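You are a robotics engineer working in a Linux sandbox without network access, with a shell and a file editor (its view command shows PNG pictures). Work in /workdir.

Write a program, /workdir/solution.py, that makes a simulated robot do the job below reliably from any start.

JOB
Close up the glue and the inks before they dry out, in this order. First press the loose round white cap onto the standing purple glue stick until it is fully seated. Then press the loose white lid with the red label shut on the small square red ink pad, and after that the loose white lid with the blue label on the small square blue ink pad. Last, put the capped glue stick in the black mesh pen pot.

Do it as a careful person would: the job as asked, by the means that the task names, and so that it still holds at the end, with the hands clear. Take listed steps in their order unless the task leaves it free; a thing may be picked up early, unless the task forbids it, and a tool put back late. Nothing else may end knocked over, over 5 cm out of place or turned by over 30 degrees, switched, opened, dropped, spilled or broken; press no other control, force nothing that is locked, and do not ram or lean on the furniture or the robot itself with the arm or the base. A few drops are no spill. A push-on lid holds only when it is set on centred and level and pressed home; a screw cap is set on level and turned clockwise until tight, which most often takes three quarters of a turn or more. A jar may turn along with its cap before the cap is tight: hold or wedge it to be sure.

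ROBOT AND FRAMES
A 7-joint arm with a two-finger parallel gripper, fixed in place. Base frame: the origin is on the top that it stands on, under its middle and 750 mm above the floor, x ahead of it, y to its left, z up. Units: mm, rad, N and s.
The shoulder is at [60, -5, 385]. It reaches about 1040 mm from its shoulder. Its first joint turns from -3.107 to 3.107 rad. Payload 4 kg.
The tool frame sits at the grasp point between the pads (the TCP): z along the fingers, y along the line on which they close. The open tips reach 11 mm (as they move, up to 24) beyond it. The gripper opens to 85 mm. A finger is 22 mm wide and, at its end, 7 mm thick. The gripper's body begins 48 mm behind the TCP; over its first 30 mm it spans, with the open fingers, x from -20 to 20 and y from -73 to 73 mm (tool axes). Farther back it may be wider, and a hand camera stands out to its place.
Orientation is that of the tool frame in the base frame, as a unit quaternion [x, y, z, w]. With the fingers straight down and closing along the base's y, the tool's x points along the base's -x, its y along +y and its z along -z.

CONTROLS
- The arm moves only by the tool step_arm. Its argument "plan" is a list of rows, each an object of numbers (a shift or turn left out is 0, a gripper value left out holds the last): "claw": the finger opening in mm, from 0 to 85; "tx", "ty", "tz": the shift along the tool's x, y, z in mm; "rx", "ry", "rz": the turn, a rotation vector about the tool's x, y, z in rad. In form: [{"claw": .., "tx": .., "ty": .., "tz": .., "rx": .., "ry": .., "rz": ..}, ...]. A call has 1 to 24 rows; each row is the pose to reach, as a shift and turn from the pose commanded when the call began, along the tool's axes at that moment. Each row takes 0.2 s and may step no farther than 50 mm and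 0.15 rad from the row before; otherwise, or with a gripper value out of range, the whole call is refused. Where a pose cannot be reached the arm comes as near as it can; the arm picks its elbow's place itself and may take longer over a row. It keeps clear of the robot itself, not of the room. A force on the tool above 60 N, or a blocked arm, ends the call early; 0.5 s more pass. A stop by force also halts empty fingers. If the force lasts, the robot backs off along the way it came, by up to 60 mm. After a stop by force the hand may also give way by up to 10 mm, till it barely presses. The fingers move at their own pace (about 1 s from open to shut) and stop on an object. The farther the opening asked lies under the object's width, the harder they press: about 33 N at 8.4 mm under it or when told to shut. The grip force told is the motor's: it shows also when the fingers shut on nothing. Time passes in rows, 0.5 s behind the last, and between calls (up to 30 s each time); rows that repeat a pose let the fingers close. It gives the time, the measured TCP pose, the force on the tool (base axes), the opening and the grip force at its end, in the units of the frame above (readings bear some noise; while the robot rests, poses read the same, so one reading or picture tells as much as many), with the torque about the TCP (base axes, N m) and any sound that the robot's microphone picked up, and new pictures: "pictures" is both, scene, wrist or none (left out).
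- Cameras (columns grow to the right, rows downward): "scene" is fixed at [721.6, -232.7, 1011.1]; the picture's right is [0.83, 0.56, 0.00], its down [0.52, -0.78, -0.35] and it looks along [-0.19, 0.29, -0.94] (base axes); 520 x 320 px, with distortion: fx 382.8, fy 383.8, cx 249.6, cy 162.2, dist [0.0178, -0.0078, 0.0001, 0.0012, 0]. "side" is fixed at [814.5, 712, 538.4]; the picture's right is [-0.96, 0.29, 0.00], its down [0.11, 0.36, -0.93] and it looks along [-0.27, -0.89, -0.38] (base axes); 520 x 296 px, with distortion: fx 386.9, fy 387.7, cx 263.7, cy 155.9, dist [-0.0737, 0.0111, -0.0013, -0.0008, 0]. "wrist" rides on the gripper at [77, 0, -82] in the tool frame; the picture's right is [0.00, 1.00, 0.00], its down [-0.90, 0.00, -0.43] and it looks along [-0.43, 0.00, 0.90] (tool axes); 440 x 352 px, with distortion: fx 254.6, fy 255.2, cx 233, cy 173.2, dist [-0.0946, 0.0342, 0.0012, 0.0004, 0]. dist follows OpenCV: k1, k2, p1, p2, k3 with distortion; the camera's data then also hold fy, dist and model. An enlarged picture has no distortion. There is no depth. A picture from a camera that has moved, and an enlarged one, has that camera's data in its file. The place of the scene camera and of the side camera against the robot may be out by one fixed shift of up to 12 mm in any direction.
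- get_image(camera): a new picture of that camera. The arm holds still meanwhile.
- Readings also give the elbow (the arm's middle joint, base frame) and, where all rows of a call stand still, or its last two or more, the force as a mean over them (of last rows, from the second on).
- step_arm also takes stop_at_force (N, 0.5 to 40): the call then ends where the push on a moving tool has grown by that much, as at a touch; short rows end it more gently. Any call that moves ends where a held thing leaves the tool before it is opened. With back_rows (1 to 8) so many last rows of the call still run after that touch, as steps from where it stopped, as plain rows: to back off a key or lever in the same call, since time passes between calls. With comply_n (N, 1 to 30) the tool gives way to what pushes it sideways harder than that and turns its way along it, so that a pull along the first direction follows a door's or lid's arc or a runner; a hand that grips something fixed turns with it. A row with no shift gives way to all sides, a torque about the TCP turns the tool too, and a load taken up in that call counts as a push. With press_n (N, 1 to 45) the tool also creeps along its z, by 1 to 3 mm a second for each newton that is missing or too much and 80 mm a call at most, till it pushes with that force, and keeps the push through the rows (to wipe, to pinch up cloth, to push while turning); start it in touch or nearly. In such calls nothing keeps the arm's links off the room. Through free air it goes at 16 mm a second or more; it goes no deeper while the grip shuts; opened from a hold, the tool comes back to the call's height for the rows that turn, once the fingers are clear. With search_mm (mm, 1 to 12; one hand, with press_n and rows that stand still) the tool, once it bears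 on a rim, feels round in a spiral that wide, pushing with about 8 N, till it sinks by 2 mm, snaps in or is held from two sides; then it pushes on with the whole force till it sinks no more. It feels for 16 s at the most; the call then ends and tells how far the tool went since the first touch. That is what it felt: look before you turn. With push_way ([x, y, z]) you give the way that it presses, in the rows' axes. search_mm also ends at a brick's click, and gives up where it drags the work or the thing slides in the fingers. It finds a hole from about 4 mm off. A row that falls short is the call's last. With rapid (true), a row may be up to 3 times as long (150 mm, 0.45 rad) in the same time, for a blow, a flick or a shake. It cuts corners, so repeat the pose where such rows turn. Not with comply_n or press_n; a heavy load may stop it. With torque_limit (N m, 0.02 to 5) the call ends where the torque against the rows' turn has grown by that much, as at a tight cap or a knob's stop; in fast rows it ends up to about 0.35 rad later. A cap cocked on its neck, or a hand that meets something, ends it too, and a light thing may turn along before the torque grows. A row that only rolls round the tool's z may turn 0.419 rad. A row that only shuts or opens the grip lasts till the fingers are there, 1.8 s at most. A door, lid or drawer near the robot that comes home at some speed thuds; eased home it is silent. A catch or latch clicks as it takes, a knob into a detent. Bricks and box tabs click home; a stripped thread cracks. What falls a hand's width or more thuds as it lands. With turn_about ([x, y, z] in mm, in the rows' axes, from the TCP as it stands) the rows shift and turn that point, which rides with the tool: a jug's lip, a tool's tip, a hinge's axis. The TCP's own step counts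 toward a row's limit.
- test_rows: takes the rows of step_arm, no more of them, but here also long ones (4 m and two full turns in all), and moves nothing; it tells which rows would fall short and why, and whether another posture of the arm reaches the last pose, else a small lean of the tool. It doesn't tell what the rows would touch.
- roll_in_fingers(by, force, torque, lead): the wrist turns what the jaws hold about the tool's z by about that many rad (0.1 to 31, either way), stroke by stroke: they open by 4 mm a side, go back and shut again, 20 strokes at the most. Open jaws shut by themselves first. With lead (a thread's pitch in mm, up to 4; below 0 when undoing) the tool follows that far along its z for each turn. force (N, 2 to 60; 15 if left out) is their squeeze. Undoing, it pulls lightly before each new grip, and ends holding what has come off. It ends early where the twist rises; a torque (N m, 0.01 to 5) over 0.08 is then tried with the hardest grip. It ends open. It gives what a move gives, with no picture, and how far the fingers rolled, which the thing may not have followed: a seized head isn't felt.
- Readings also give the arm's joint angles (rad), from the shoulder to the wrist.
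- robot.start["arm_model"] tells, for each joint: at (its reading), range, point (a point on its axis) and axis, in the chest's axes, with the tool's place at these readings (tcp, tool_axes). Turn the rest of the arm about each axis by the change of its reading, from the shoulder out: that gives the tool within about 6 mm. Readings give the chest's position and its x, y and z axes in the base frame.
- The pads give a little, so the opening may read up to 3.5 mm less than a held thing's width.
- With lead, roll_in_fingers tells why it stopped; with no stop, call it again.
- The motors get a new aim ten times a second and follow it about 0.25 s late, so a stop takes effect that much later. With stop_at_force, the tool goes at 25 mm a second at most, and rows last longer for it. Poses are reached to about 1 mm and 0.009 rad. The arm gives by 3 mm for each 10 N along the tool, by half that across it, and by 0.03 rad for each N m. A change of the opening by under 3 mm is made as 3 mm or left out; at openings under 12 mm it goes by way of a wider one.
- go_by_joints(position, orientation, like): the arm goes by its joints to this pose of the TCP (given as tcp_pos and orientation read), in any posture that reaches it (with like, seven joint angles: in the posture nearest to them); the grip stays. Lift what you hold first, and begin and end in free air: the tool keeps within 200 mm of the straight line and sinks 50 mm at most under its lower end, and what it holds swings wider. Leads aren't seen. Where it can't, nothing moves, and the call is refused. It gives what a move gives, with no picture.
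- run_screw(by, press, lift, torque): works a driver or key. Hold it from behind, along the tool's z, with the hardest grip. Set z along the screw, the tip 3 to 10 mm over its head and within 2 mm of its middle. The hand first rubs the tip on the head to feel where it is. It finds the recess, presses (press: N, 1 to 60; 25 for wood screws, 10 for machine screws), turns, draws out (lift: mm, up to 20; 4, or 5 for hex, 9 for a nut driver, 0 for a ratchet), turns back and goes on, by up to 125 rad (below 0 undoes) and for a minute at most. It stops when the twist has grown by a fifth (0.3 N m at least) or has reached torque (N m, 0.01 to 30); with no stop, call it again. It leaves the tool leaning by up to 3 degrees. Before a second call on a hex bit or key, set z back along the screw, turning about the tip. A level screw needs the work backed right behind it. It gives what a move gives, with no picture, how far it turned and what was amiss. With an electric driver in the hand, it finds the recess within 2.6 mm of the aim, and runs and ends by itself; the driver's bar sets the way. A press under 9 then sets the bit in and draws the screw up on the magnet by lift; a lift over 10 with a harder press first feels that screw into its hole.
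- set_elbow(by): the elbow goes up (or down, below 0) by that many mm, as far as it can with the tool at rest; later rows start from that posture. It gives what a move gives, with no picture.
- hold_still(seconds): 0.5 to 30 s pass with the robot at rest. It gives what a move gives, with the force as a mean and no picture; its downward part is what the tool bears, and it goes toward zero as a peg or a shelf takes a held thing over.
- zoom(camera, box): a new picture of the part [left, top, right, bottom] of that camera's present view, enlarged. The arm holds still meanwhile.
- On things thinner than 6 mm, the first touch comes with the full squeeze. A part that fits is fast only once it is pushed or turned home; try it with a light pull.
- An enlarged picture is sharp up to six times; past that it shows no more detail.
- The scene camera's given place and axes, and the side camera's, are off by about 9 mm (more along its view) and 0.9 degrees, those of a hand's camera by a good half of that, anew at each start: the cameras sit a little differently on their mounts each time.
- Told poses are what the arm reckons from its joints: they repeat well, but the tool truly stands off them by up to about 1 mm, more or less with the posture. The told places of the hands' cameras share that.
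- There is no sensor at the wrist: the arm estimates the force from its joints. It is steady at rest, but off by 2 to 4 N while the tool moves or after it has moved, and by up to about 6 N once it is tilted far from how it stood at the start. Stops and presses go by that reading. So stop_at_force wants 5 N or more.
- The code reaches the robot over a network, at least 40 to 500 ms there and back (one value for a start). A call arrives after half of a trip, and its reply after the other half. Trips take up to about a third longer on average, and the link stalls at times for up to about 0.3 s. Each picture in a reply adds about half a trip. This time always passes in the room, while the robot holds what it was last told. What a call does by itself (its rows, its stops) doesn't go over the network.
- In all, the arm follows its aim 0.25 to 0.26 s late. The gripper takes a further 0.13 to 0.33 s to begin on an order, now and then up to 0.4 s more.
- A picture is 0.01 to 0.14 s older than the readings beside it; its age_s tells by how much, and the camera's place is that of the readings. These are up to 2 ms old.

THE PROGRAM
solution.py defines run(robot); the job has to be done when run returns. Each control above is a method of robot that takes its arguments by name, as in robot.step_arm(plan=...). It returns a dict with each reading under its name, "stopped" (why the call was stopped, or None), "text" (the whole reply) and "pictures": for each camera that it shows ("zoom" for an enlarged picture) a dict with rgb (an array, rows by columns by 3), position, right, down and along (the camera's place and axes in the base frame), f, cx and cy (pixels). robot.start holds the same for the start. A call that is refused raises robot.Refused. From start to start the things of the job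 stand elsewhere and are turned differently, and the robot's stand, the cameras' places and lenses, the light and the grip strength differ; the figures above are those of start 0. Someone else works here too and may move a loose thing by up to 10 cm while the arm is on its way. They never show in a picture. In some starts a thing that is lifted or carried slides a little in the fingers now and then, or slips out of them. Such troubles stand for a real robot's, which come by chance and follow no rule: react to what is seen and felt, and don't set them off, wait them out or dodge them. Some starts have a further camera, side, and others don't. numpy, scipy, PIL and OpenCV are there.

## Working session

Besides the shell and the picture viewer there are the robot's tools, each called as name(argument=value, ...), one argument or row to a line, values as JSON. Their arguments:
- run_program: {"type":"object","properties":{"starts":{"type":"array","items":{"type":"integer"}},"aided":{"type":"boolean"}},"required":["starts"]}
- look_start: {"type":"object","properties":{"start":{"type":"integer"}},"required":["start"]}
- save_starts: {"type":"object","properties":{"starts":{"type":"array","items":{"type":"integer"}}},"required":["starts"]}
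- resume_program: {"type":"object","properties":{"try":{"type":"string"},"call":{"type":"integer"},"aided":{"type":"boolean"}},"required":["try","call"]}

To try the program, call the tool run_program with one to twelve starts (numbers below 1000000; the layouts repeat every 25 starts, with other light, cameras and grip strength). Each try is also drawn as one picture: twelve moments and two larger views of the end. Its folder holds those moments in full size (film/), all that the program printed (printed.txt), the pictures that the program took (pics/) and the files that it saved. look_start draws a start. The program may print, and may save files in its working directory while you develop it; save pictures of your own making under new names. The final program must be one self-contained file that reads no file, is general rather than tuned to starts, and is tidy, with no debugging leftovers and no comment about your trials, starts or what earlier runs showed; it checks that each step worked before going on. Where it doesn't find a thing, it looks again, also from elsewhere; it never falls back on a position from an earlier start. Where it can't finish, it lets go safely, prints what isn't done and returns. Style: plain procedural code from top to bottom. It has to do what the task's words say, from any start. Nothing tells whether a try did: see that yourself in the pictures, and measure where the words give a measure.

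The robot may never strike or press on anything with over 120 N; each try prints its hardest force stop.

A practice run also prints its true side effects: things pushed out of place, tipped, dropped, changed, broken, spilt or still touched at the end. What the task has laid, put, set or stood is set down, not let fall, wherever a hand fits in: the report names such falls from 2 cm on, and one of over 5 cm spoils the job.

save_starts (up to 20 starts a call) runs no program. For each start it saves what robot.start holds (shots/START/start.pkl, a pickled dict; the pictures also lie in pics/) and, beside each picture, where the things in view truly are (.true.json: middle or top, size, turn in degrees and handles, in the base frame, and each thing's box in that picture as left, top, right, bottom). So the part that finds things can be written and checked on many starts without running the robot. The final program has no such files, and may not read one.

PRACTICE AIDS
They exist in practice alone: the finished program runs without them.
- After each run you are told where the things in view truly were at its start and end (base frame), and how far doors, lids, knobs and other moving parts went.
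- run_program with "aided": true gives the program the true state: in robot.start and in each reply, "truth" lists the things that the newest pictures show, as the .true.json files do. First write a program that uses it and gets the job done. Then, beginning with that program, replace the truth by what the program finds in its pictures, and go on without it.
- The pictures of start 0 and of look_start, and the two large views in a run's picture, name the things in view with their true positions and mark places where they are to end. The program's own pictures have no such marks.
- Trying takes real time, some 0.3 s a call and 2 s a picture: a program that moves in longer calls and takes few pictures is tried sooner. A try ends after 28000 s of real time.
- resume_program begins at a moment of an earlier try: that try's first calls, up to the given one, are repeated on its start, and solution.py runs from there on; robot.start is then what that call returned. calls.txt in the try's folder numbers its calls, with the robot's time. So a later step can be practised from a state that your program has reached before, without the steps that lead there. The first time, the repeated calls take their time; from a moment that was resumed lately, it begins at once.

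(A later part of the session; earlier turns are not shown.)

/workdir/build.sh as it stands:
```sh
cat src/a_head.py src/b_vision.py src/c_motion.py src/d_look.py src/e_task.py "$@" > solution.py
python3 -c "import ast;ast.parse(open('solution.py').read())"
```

```bash
cd /workdir && sh build.sh && cat mont.py show_truth.py && ls runs
```

```text
import cv2,sys,numpy as np
def mont(ims,out,cols=3,scale=1):
    ims=[cv2.imread(i) if isinstance(i,str) else i for i in ims]
    h=max(i.shape[0] for i in ims); w=max(i.shape[1] for i in ims)
    rows=(len(ims)+cols-1)//cols
    M=np.zeros((rows*h,cols*w,3),np.uint8)
    for k,i in enumerate(ims): M[k//cols*h:k//cols*h+i.shape[0],k%cols*w:k%cols*w+i.shape[1]]=i
    if scale!=1: M=cv2.resize(M,None,fx=scale,fy=scale,interpolation=cv2.INTER_AREA if scale<1 else cv2.INTER_CUBIC)
    cv2.imwrite(out,M)
if __name__=='__main__': mont(sys.argv[3:],'m.png',int(sys.argv[1]),float(sys.argv[2]))
import json,glob,pickle,sys
import numpy as np
for i in map(int,sys.argv[1:]):
    d={}
    fs=glob.glob(f'shots/{i}/pics/*.true.json')
    if not fs: continue
    for f in fs:
        for t in json.load(open(f))['things']:
            d.setdefault(t['name'],[t,[]])[1].append(f.split('_')[-1][:2])
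    s=pickle.load(open(f'shots/{i}/start.pkl','rb'))
    print(i,s['tcp_pos'],s['orientation'],s['pictures']['scene']['position'],s['pictures']['side']['position'] if 'side' in s['pictures'] else None, s['pictures']['wrist']['f'], s['joint angles'])
    print('    ',' | '.join(f"{n.replace('purple ','').replace(' ink pad','')} {[int(x) for x in t['centre'][:2]]} {t.get('yaw')} r{np.hypot(*t['centre'][:2]):.0f} {''.join(x[1] for x in c)}" for n,(t,c) in sorted(d.items()) if any(k in n for k in ['blue ink','red ink','glue st','pen pot'])))
002_start6
003_start6
004_start6
005_start10
005_start6
005_start8
006_start8
007_start5
```

run_program(
  starts=[6],
)

```text
start 6: the program ran to its end; ended at 201 s after 181 calls; force stops 0; side effects: none; picture: runs/009_start6/film.png
truly, at the start (base frame, mm): purple glue stick middle [473.0, 93.0, 44.0], turned 167.0 degrees; red ink pad middle [508.0, 188.0, 10.0], turned 115.0 degrees; blue ink pad middle [501.0, -85.0, 10.0], turned -135.0 degrees; pen pot middle [269.0, 178.0, 49.0], turned -87.0 degrees; blue ink pad lid middle [610.0, 10.0, 6.0], turned 0.0 degrees; purple glue stick cap middle [390.0, 100.0, 15.0], turned 0.0 degrees; red ink pad lid middle [620.0, 150.0, 6.0], turned 0.0 degrees; small acrylic block middle [470.0, 286.0, 12.0], turned 5.0 degrees; stamp scrubbing pad middle [760.0, 220.0, 7.0], turned 0.0 degrees
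truly, at the end (base frame, mm): purple glue stick middle [270.0, 179.0, 48.0], turned -163.0 degrees; red ink pad middle [510.0, 188.0, 10.0], turned 115.0 degrees; blue ink pad middle [502.0, -86.0, 10.0], turned -135.0 degrees; pen pot middle [269.0, 178.0, 49.0], turned -87.0 degrees; purple glue stick cap middle [270.0, 179.0, 87.0], turned 15.0 degrees; white card scrap middle [339.0, 283.0, 0.0], its own corners [[285.0, 241.0, 0.0], [393.0, 241.0, 0.0], [394.0, 325.0, 0.0], [286.0, 325.0, 0.0]], 100% lying open; small acrylic block middle [470.0, 286.0, 12.0], turned 5.0 degrees; red ink pad lid middle [510.0, 188.0, 18.0], turned 25.0 degrees; dog stamp middle [451.0, 372.0, 19.0], turned 0.0 degrees; large acrylic block middle [453.0, 373.0, 9.0], turned -180.0 degrees; black ink pad middle [553.0, 380.0, 11.0], turned -19.0 degrees; blue ink pad lid middle [502.0, -86.0, 18.0], turned -45.0 degrees; black ink pad lid middle [553.0, 380.0, 6.0], turned -19.0 degrees; stamping platform lid middle [-90.0, 245.0, 14.0], turned to -0.3 degrees (shut 0.0, open 180.0); woof word stamp middle [-85.0, 265.0, 10.0], turned 180.0 degrees; stamping platform middle [-90.0, 249.0, 9.0], turned 0.0 degrees
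truly, parts that move: stamp case lid turns from 0 (shut) to 178 (open) degrees: -0 at the start, -0 to -0 on the way, -0 at the end; stamping platform lid turns from 0 (shut) to 180 (open) degrees: -0.3 at the start, -0.3 to -0.3 on the way, -0.3 at the end
ne
   press [ 1.4  0.7 -1.9] [-6.  -3.1 46.8] heard: snap None
   measure red lid wrist 0.79 [509.59 187.01  12.25] [-0.1 -0.2 25. ]
   sounds heard: snap
red True
   wide blue pad 0.59 [ 5.009e+02 -8.590e+01 -2.000e-01]
   measure blue pad wrist 0.73 [ 5.0053e+02 -8.6260e+01 -2.9000e-01] [-0.   0.  45.1]
   wide blue lid 0.65 [ 6.097e+02  8.900e+00 -1.000e-01]
   measure blue lid wrist 0.86 [ 6.0953e+02  8.4800e+00 -2.0000e-02] [-0.  -0.   0.1]
   plan blue lid 0.18 ((array([0., 0., 0.]), np.float64(0.014292058882746827)), 50)
   measure blue lid wrist 0.86 [ 6.0916e+02  9.0000e+00 -3.0000e-02] [-0.  -0.   0.1]
   measure blue pad wrist 0.68 [500.   -85.55   0.51] [-0.1  0.  45.1]
   grip blue lid 0.65 [ 0.28 -0.02 -0.1 ] [-0.  -0.2 -0.3] 49.9
   lowered [-0.37 -0.3   1.1 ] [-0.4 -0.4  2.6]  stopped in row 3: the force on the tool changed by as much as was asked; the commanded pose now lies on the row's line, as far along as the tool got
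   measure blue lid wrist 0.74 [499.72 -85.9   13.67] [ -0.2  -0.  -44.9]
   line up [0.24 0.44 0.1 ]
   touch [ 0.46 -0.24 -0.6 ] [0.  0.  1.4] 
   press [ 0.   0.  -0.2] [-2.1  1.7  5.6]  None
   press [ 0.2 -0.1 -0.4] [-3.4  2.  12.1]  None
   press [ 0.2  0.  -1.3] [-5.   1.9 16.9] heard: snap None
   press [ 0.4  0.  -1.4] [-6.3  2.1 23.1] heard: snap None
   press [ 0.6  0.  -1.5] [-7.3  2.4 27.4] heard: snap None
   press [ 0.7 -0.1 -1.6] [-7.6  3.8 33.3] heard: snap None
   press [ 0.7 -0.3 -1.7] [-8.   3.6 38.9] heard: snap None
   press [ 0.9 -0.4 -1.7] [-8.4  3.3 44.9] heard: snap None
   press [ 1.2 -0.4 -1.7] [-8.9  3.2 50.8] heard: snap None
   measure blue lid wrist 0.88 [500.74 -86.49  12.52] [ -0.2  -0.1 -44.8]
   sounds heard: snap
blue True
   wide pot 0.60 [270.9 179.1  -0. ]
   measure pot wrist 0.35 [ 2.6936e+02  1.7856e+02 -8.0000e-02] [ 0.1 -0.1  0. ]
   wide capped stick 0.31 [473.4  93.4   0. ]
   measure capped stick wrist 0.46 [4.739e+02 9.302e+01 2.000e-01] [-0.1 -0.1 -0. ]
   plan capped stick 4.7 ((array([0., 0., 0.]), np.float64(5.166535581999995e-18)), 25)
   measure capped stick wrist 0.48 [4.7366e+02 9.2850e+01 1.8000e-01] [-0.1 -0.1 -0. ]
   measure pot wrist 0.55 [ 2.7009e+02  1.7820e+02 -2.4000e-01] [ 0.1 -0.1  0. ]
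   grip capped stick 0.68 [0.54 0.1  0.11] [ 0.3  0.  -0. ] 25.4
   lowered [-0.24  0.26  0.98] [ 0.7 -0.2  1.8]  stopped in row 24: the force on the tool changed by as much as was asked; the commanded pose now lies on the row's line, as far along as the tool got
pot True
```

```bash
cd /workdir && ls runs runs/009_start6 && cat runs/009_start6/printed.txt | cut -c1-200
```

```text
runs:
002_start6
003_start6
004_start6
005_start10
005_start6
005_start8
006_start8
007_start5
009_start6

runs/009_start6:
calls.txt
film
film.png
pics
printed.txt
solution.py
hand camera: support 0.96 [ 80.38  -1.07 -89.04]
   tile cap 0.85 [408.2  77.9   0. ]
   measure cap scene 0.92 [4.0789e+02 7.8430e+01 1.8000e-01] [-0. -0. -0.]
   tile stick 0.66 [491.7  70.4  -0. ]
   measure stick scene 0.58 [4.9152e+02 7.0630e+01 8.0000e-02] [-0.1  0.1  0. ]
   tile red lid 0.68 [6.432e+02 1.261e+02 1.000e-01]
   measure red lid scene 0.48 [6.4249e+02 1.2660e+02 3.4000e-01] [ 0.  -0.  -0.3]
   tile red pad 0.80 [5.291e+02 1.663e+02 1.000e-01]
   measure red pad scene 0.54 [5.2868e+02 1.6667e+02 4.1000e-01] [-0.  -0.1 24.7]
   tile blue lid 0.69 [ 6.32e+02 -1.68e+01  1.00e-01]
   measure blue lid scene 0.49 [ 6.3109e+02 -1.6140e+01  3.0000e-01] [-0.  -0.  -0.3]
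   tile pot 0.46 [285.2 159.8   0. ]
   measure pot scene 0.27 [2.8373e+02 1.6106e+02 3.0000e-02] [-0.  0. -0.]
   tile pot 0.16 [ 673.6 -138.3   -0. ]
   measure pot scene 0.06 [ 694.05 -108.06   -0.  ] [-0. -0.  0.]
   tile blue pad 0.82 [ 498.7 -113.5    0. ]
   measure blue pad side 0.77 [ 4.9798e+02 -1.1264e+02  1.0000e-01] [-0.   0.1 43.9]
   tile pot 0.29 [2.716e+02 1.551e+02 2.000e-01]
   measure pot side 0.23 [2.7017e+02 1.5231e+02 1.9000e-01] [-0.1 -0.   0. ]
   tile pot 0.47 [2.852e+02 1.593e+02 1.000e-01]
   measure pot scene 0.32 [2.8377e+02 1.6106e+02 5.0000e-02] [-0.   0.1 -0. ]
   tile pot 0.36 [2.692e+02 1.543e+02 2.000e-01]
   measure pot side 0.38 [267.94 155.57   0.68] [-0.   0.1  0. ]
   wide stick 0.51 [ 4.729e+02  9.250e+01 -1.000e-01]
   measure stick wrist 0.56 [4.729e+02 9.185e+01 1.400e-01] [-0.  -0.1  0. ]
   wide cap 0.80 [389.7  99.1  -0. ]
   measure cap wrist 0.92 [ 3.8977e+02  9.8760e+01 -1.9000e-01] [-0.1 -0.   0. ]
   plan cap 0.08 ((array([0., 0., 0.]), np.float64(-0.2617993877991493)), 25)
   measure cap wrist 0.88 [3.8963e+02 9.8970e+01 4.0000e-02] [-0.1 -0.1 -0. ]
   measure stick wrist 0.59 [4.7255e+02 9.2010e+01 3.3000e-01] [-0.1 -0.1 -0. ]
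   grip cap 0.53 [ 0.07 -0.06 -0.11] [ 0.1 -0.1 -0. ] 25.4
   lowered [-0.01  0.73  1.37] [ 1.  -0.9  0.8]  stopped in row 6: the force on the tool changed by as much as was asked; the commanded pose now lies on the row's line, as far along as the tool got
   measure cap wrist 0.85 [472.86  92.67  69.32] [  0.2  -0.2 -15.3]
   touch [-0.96  0.1  -0.15] [ 0.1  0.  -0.3] 
   press [0.9 0.1 0. ] [-1.5 -0.5  6.4]  None
   press [ 0.6 -0.1 -0.3] [-1.9 -0.1 12.8]  None
   press [ 0.9 -0.1 -0.4] [-3.1 -0.6 20. ]  None
   press [ 0.8  0.  -0.9] [-3.7 -1.4 26.3]  None
   press [ 0.5  0.3 -1.7] [-3.7 -2.7 30. ] heard: snap None
   press [ 0.7  0.2 -1.8] [-5.  -2.3 35.6] heard: snap None
   press [ 0.6  0.2 -2. ] [-5.  -2.1 41.7] heard: snap None
   press [ 0.8  0.3 -2. ] [-5.3 -2.9 47.8] heard: snap None
   measure cap wrist 0.83 [473.58  92.92  68.3 ] [  0.1  -0.2 -15.3]
   sounds heard: snap
cap True
   wide red pad 0.67 [ 5.084e+02  1.872e+02 -1.000e-01]
   measure red pad wrist 0.73 [ 5.0803e+02  1.8671e+02 -2.7000e-01] [-0.  -0.1 25.1]
   wide red lid 0.57 [620.5 149.1   0. ]
   measure red lid wrist 0.88 [ 6.2012e+02  1.4868e+02 -8.0000e-02] [-0.  -0.   0.1]
   plan red lid 0.04 ((array([0., 0., 0.]), np.float64(0.25816334212491915)), 50)
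   measure red lid wrist 0.83 [ 6.1989e+02  1.4898e+02 -1.3000e-01] [-0.  -0.1  0.1]
   measure red pad wrist 0.57 [5.0762e+02 1.8700e+02 2.8000e-01] [-0.  -0.1 25. ]
   grip red lid 0.58 [-0.15  0.01 -0.29] [-0.  -0.1 -0.1] 49.9
   lowered [ 0.41 -0.29  1.69] [1.5 0.1 1.5]  stopped in row 3: the force on the tool changed by as much as was asked; the commanded pose now lies on the row's line, as far along as the tool got
   measure red lid wrist 0.73 [508.52 186.26  13.43] [-0.1 -0.1 25. ]
   touch [ 0.51  0.02 -0.36] [-0.3  0.3  1.6] 
   press [ 0.3  0.  -0.3] [-1.9 -0.7  5.4]  None
   press [ 0.5  0.2 -0.5] [-2.9 -2.  11.3]  None
   press [ 0.3  0.2 -1.7] [-3.  -2.6 15.3] heard: snap None
   press [ 0.4  0.3 -1.8] [-4.3 -3.  21.2] heard: snap None
   press [ 0.7  0.4 -1.9] [-5.5 -3.6 25.3] heard: snap None
   press [ 0.8  0.5 -1.9] [-5.4 -3.5 30.9] heard: snap None
   press [ 0.9  0.5 -1.9] [-5.8 -3.8 38.1] heard: snap None
   press [ 1.2  0.6 -1.9] [-6.3 -3.  41.4] heard: snap None
   press [ 1.4  0.7 -1.9] [-6.  -3.1 46.8] heard: snap None
   measure red lid wrist 0.79 [509.59 187.01  12.25] [-0.1 -0.2 25. ]
   sounds heard: snap
red True
   wide blue pad 0.59 [ 5.009e+02 -8.590e+01 -2.000e-01]
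   measure blue pad wrist 0.73 [ 5.0053e+02 -8.6260e+01 -2.9000e-01] [-0.   0.  45.1]
   wide blue lid 0.65 [ 6.097e+02  8.900e+00 -1.000e-01]
   measure blue lid wrist 0.86 [ 6.0953e+02  8.4800e+00 -2.0000e-02] [-0.  -0.   0.1]
   plan blue lid 0.18 ((array([0., 0., 0.]), np.float64(0.014292058882746827)), 50)
   measure blue lid wrist 0.86 [ 6.0916e+02  9.0000e+00 -3.0000e-02] [-0.  -0.   0.1]
   measure blue pad wrist 0.68 [500.   -85.55   0.51] [-0.1  0.  45.1]
   grip blue lid 0.65 [ 0.28 -0.02 -0.1 ] [-0.  -0.2 -0.3] 49.9
   lowered [-0.37 -0.3   1.1 ] [-0.4 -0.4  2.6]  stopped in row 3: the force on the tool changed by as much as was asked; the commanded pose now lies on the row's line, as far along as the tool got
   measure blue lid wrist 0.74 [499.72 -85.9   13.67] [ -0.2  -0.  -44.9]
   line up [0.24 0.44 0.1 ]
   touch [ 0.46 -0.24 -0.6 ] [0.  0.  1.4] 
   press [ 0.   0.  -0.2] [-2.1  1.7  5.6]  None
   press [ 0.2 -0.1 -0.4] [-3.4  2.  12.1]  None
   press [ 0.2  0.  -1.3] [-5.   1.9 16.9] heard: snap None
   press [ 0.4  0.  -1.4] [-6.3  2.1 23.1] heard: snap None
   press [ 0.6  0.  -1.5] [-7.3  2.4 27.4] heard: snap None
   press [ 0.7 -0.1 -1.6] [-7.6  3.8 33.3] heard: snap None
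   press [ 0.7 -0.3 -1.7] [-8.   3.6 38.9] heard: snap None
   press [ 0.9 -0.4 -1.7] [-8.4  3.3 44.9] heard: snap None
   press [ 1.2 -0.4 -1.7] [-8.9  3.2 50.8] heard: snap None
   measure blue lid wrist 0.88 [500.74 -86.49  12.52] [ -0.2  -0.1 -44.8]
   sounds heard: snap
blue True
   wide pot 0.60 [270.9 179.1  -0. ]
   measure pot wrist 0.35 [ 2.6936e+02  1.7856e+02 -8.0000e-02] [ 0.1 -0.1  0. ]
   wide capped stick 0.31 [473.4  93.4   0. ]
   measure capped stick wrist 0.46 [4.739e+02 9.302e+01 2.000e-01] [-0.1 -0.1 -0. ]
   plan capped stick 4.7 ((array([0., 0., 0.]), np.float64(5.166535581999995e-18)), 25)
   measure capped stick wrist 0.48 [4.7366e+02 9.2850e+01 1.8000e-01] [-0.1 -0.1 -0. ]
   measure pot wrist 0.55 [ 2.7009e+02  1.7820e+02 -2.4000e-01] [ 0.1 -0.1  0. ]
   grip capped stick 0.68 [0.54 0.1  0.11] [ 0.3  0.  -0. ] 25.4
   lowered [-0.24  0.26  0.98] [ 0.7 -0.2  1.8]  stopped in row 24: the force on the tool changed by as much as was asked; the commanded pose now lies on the row's line, as far along as the tool got
pot True
```

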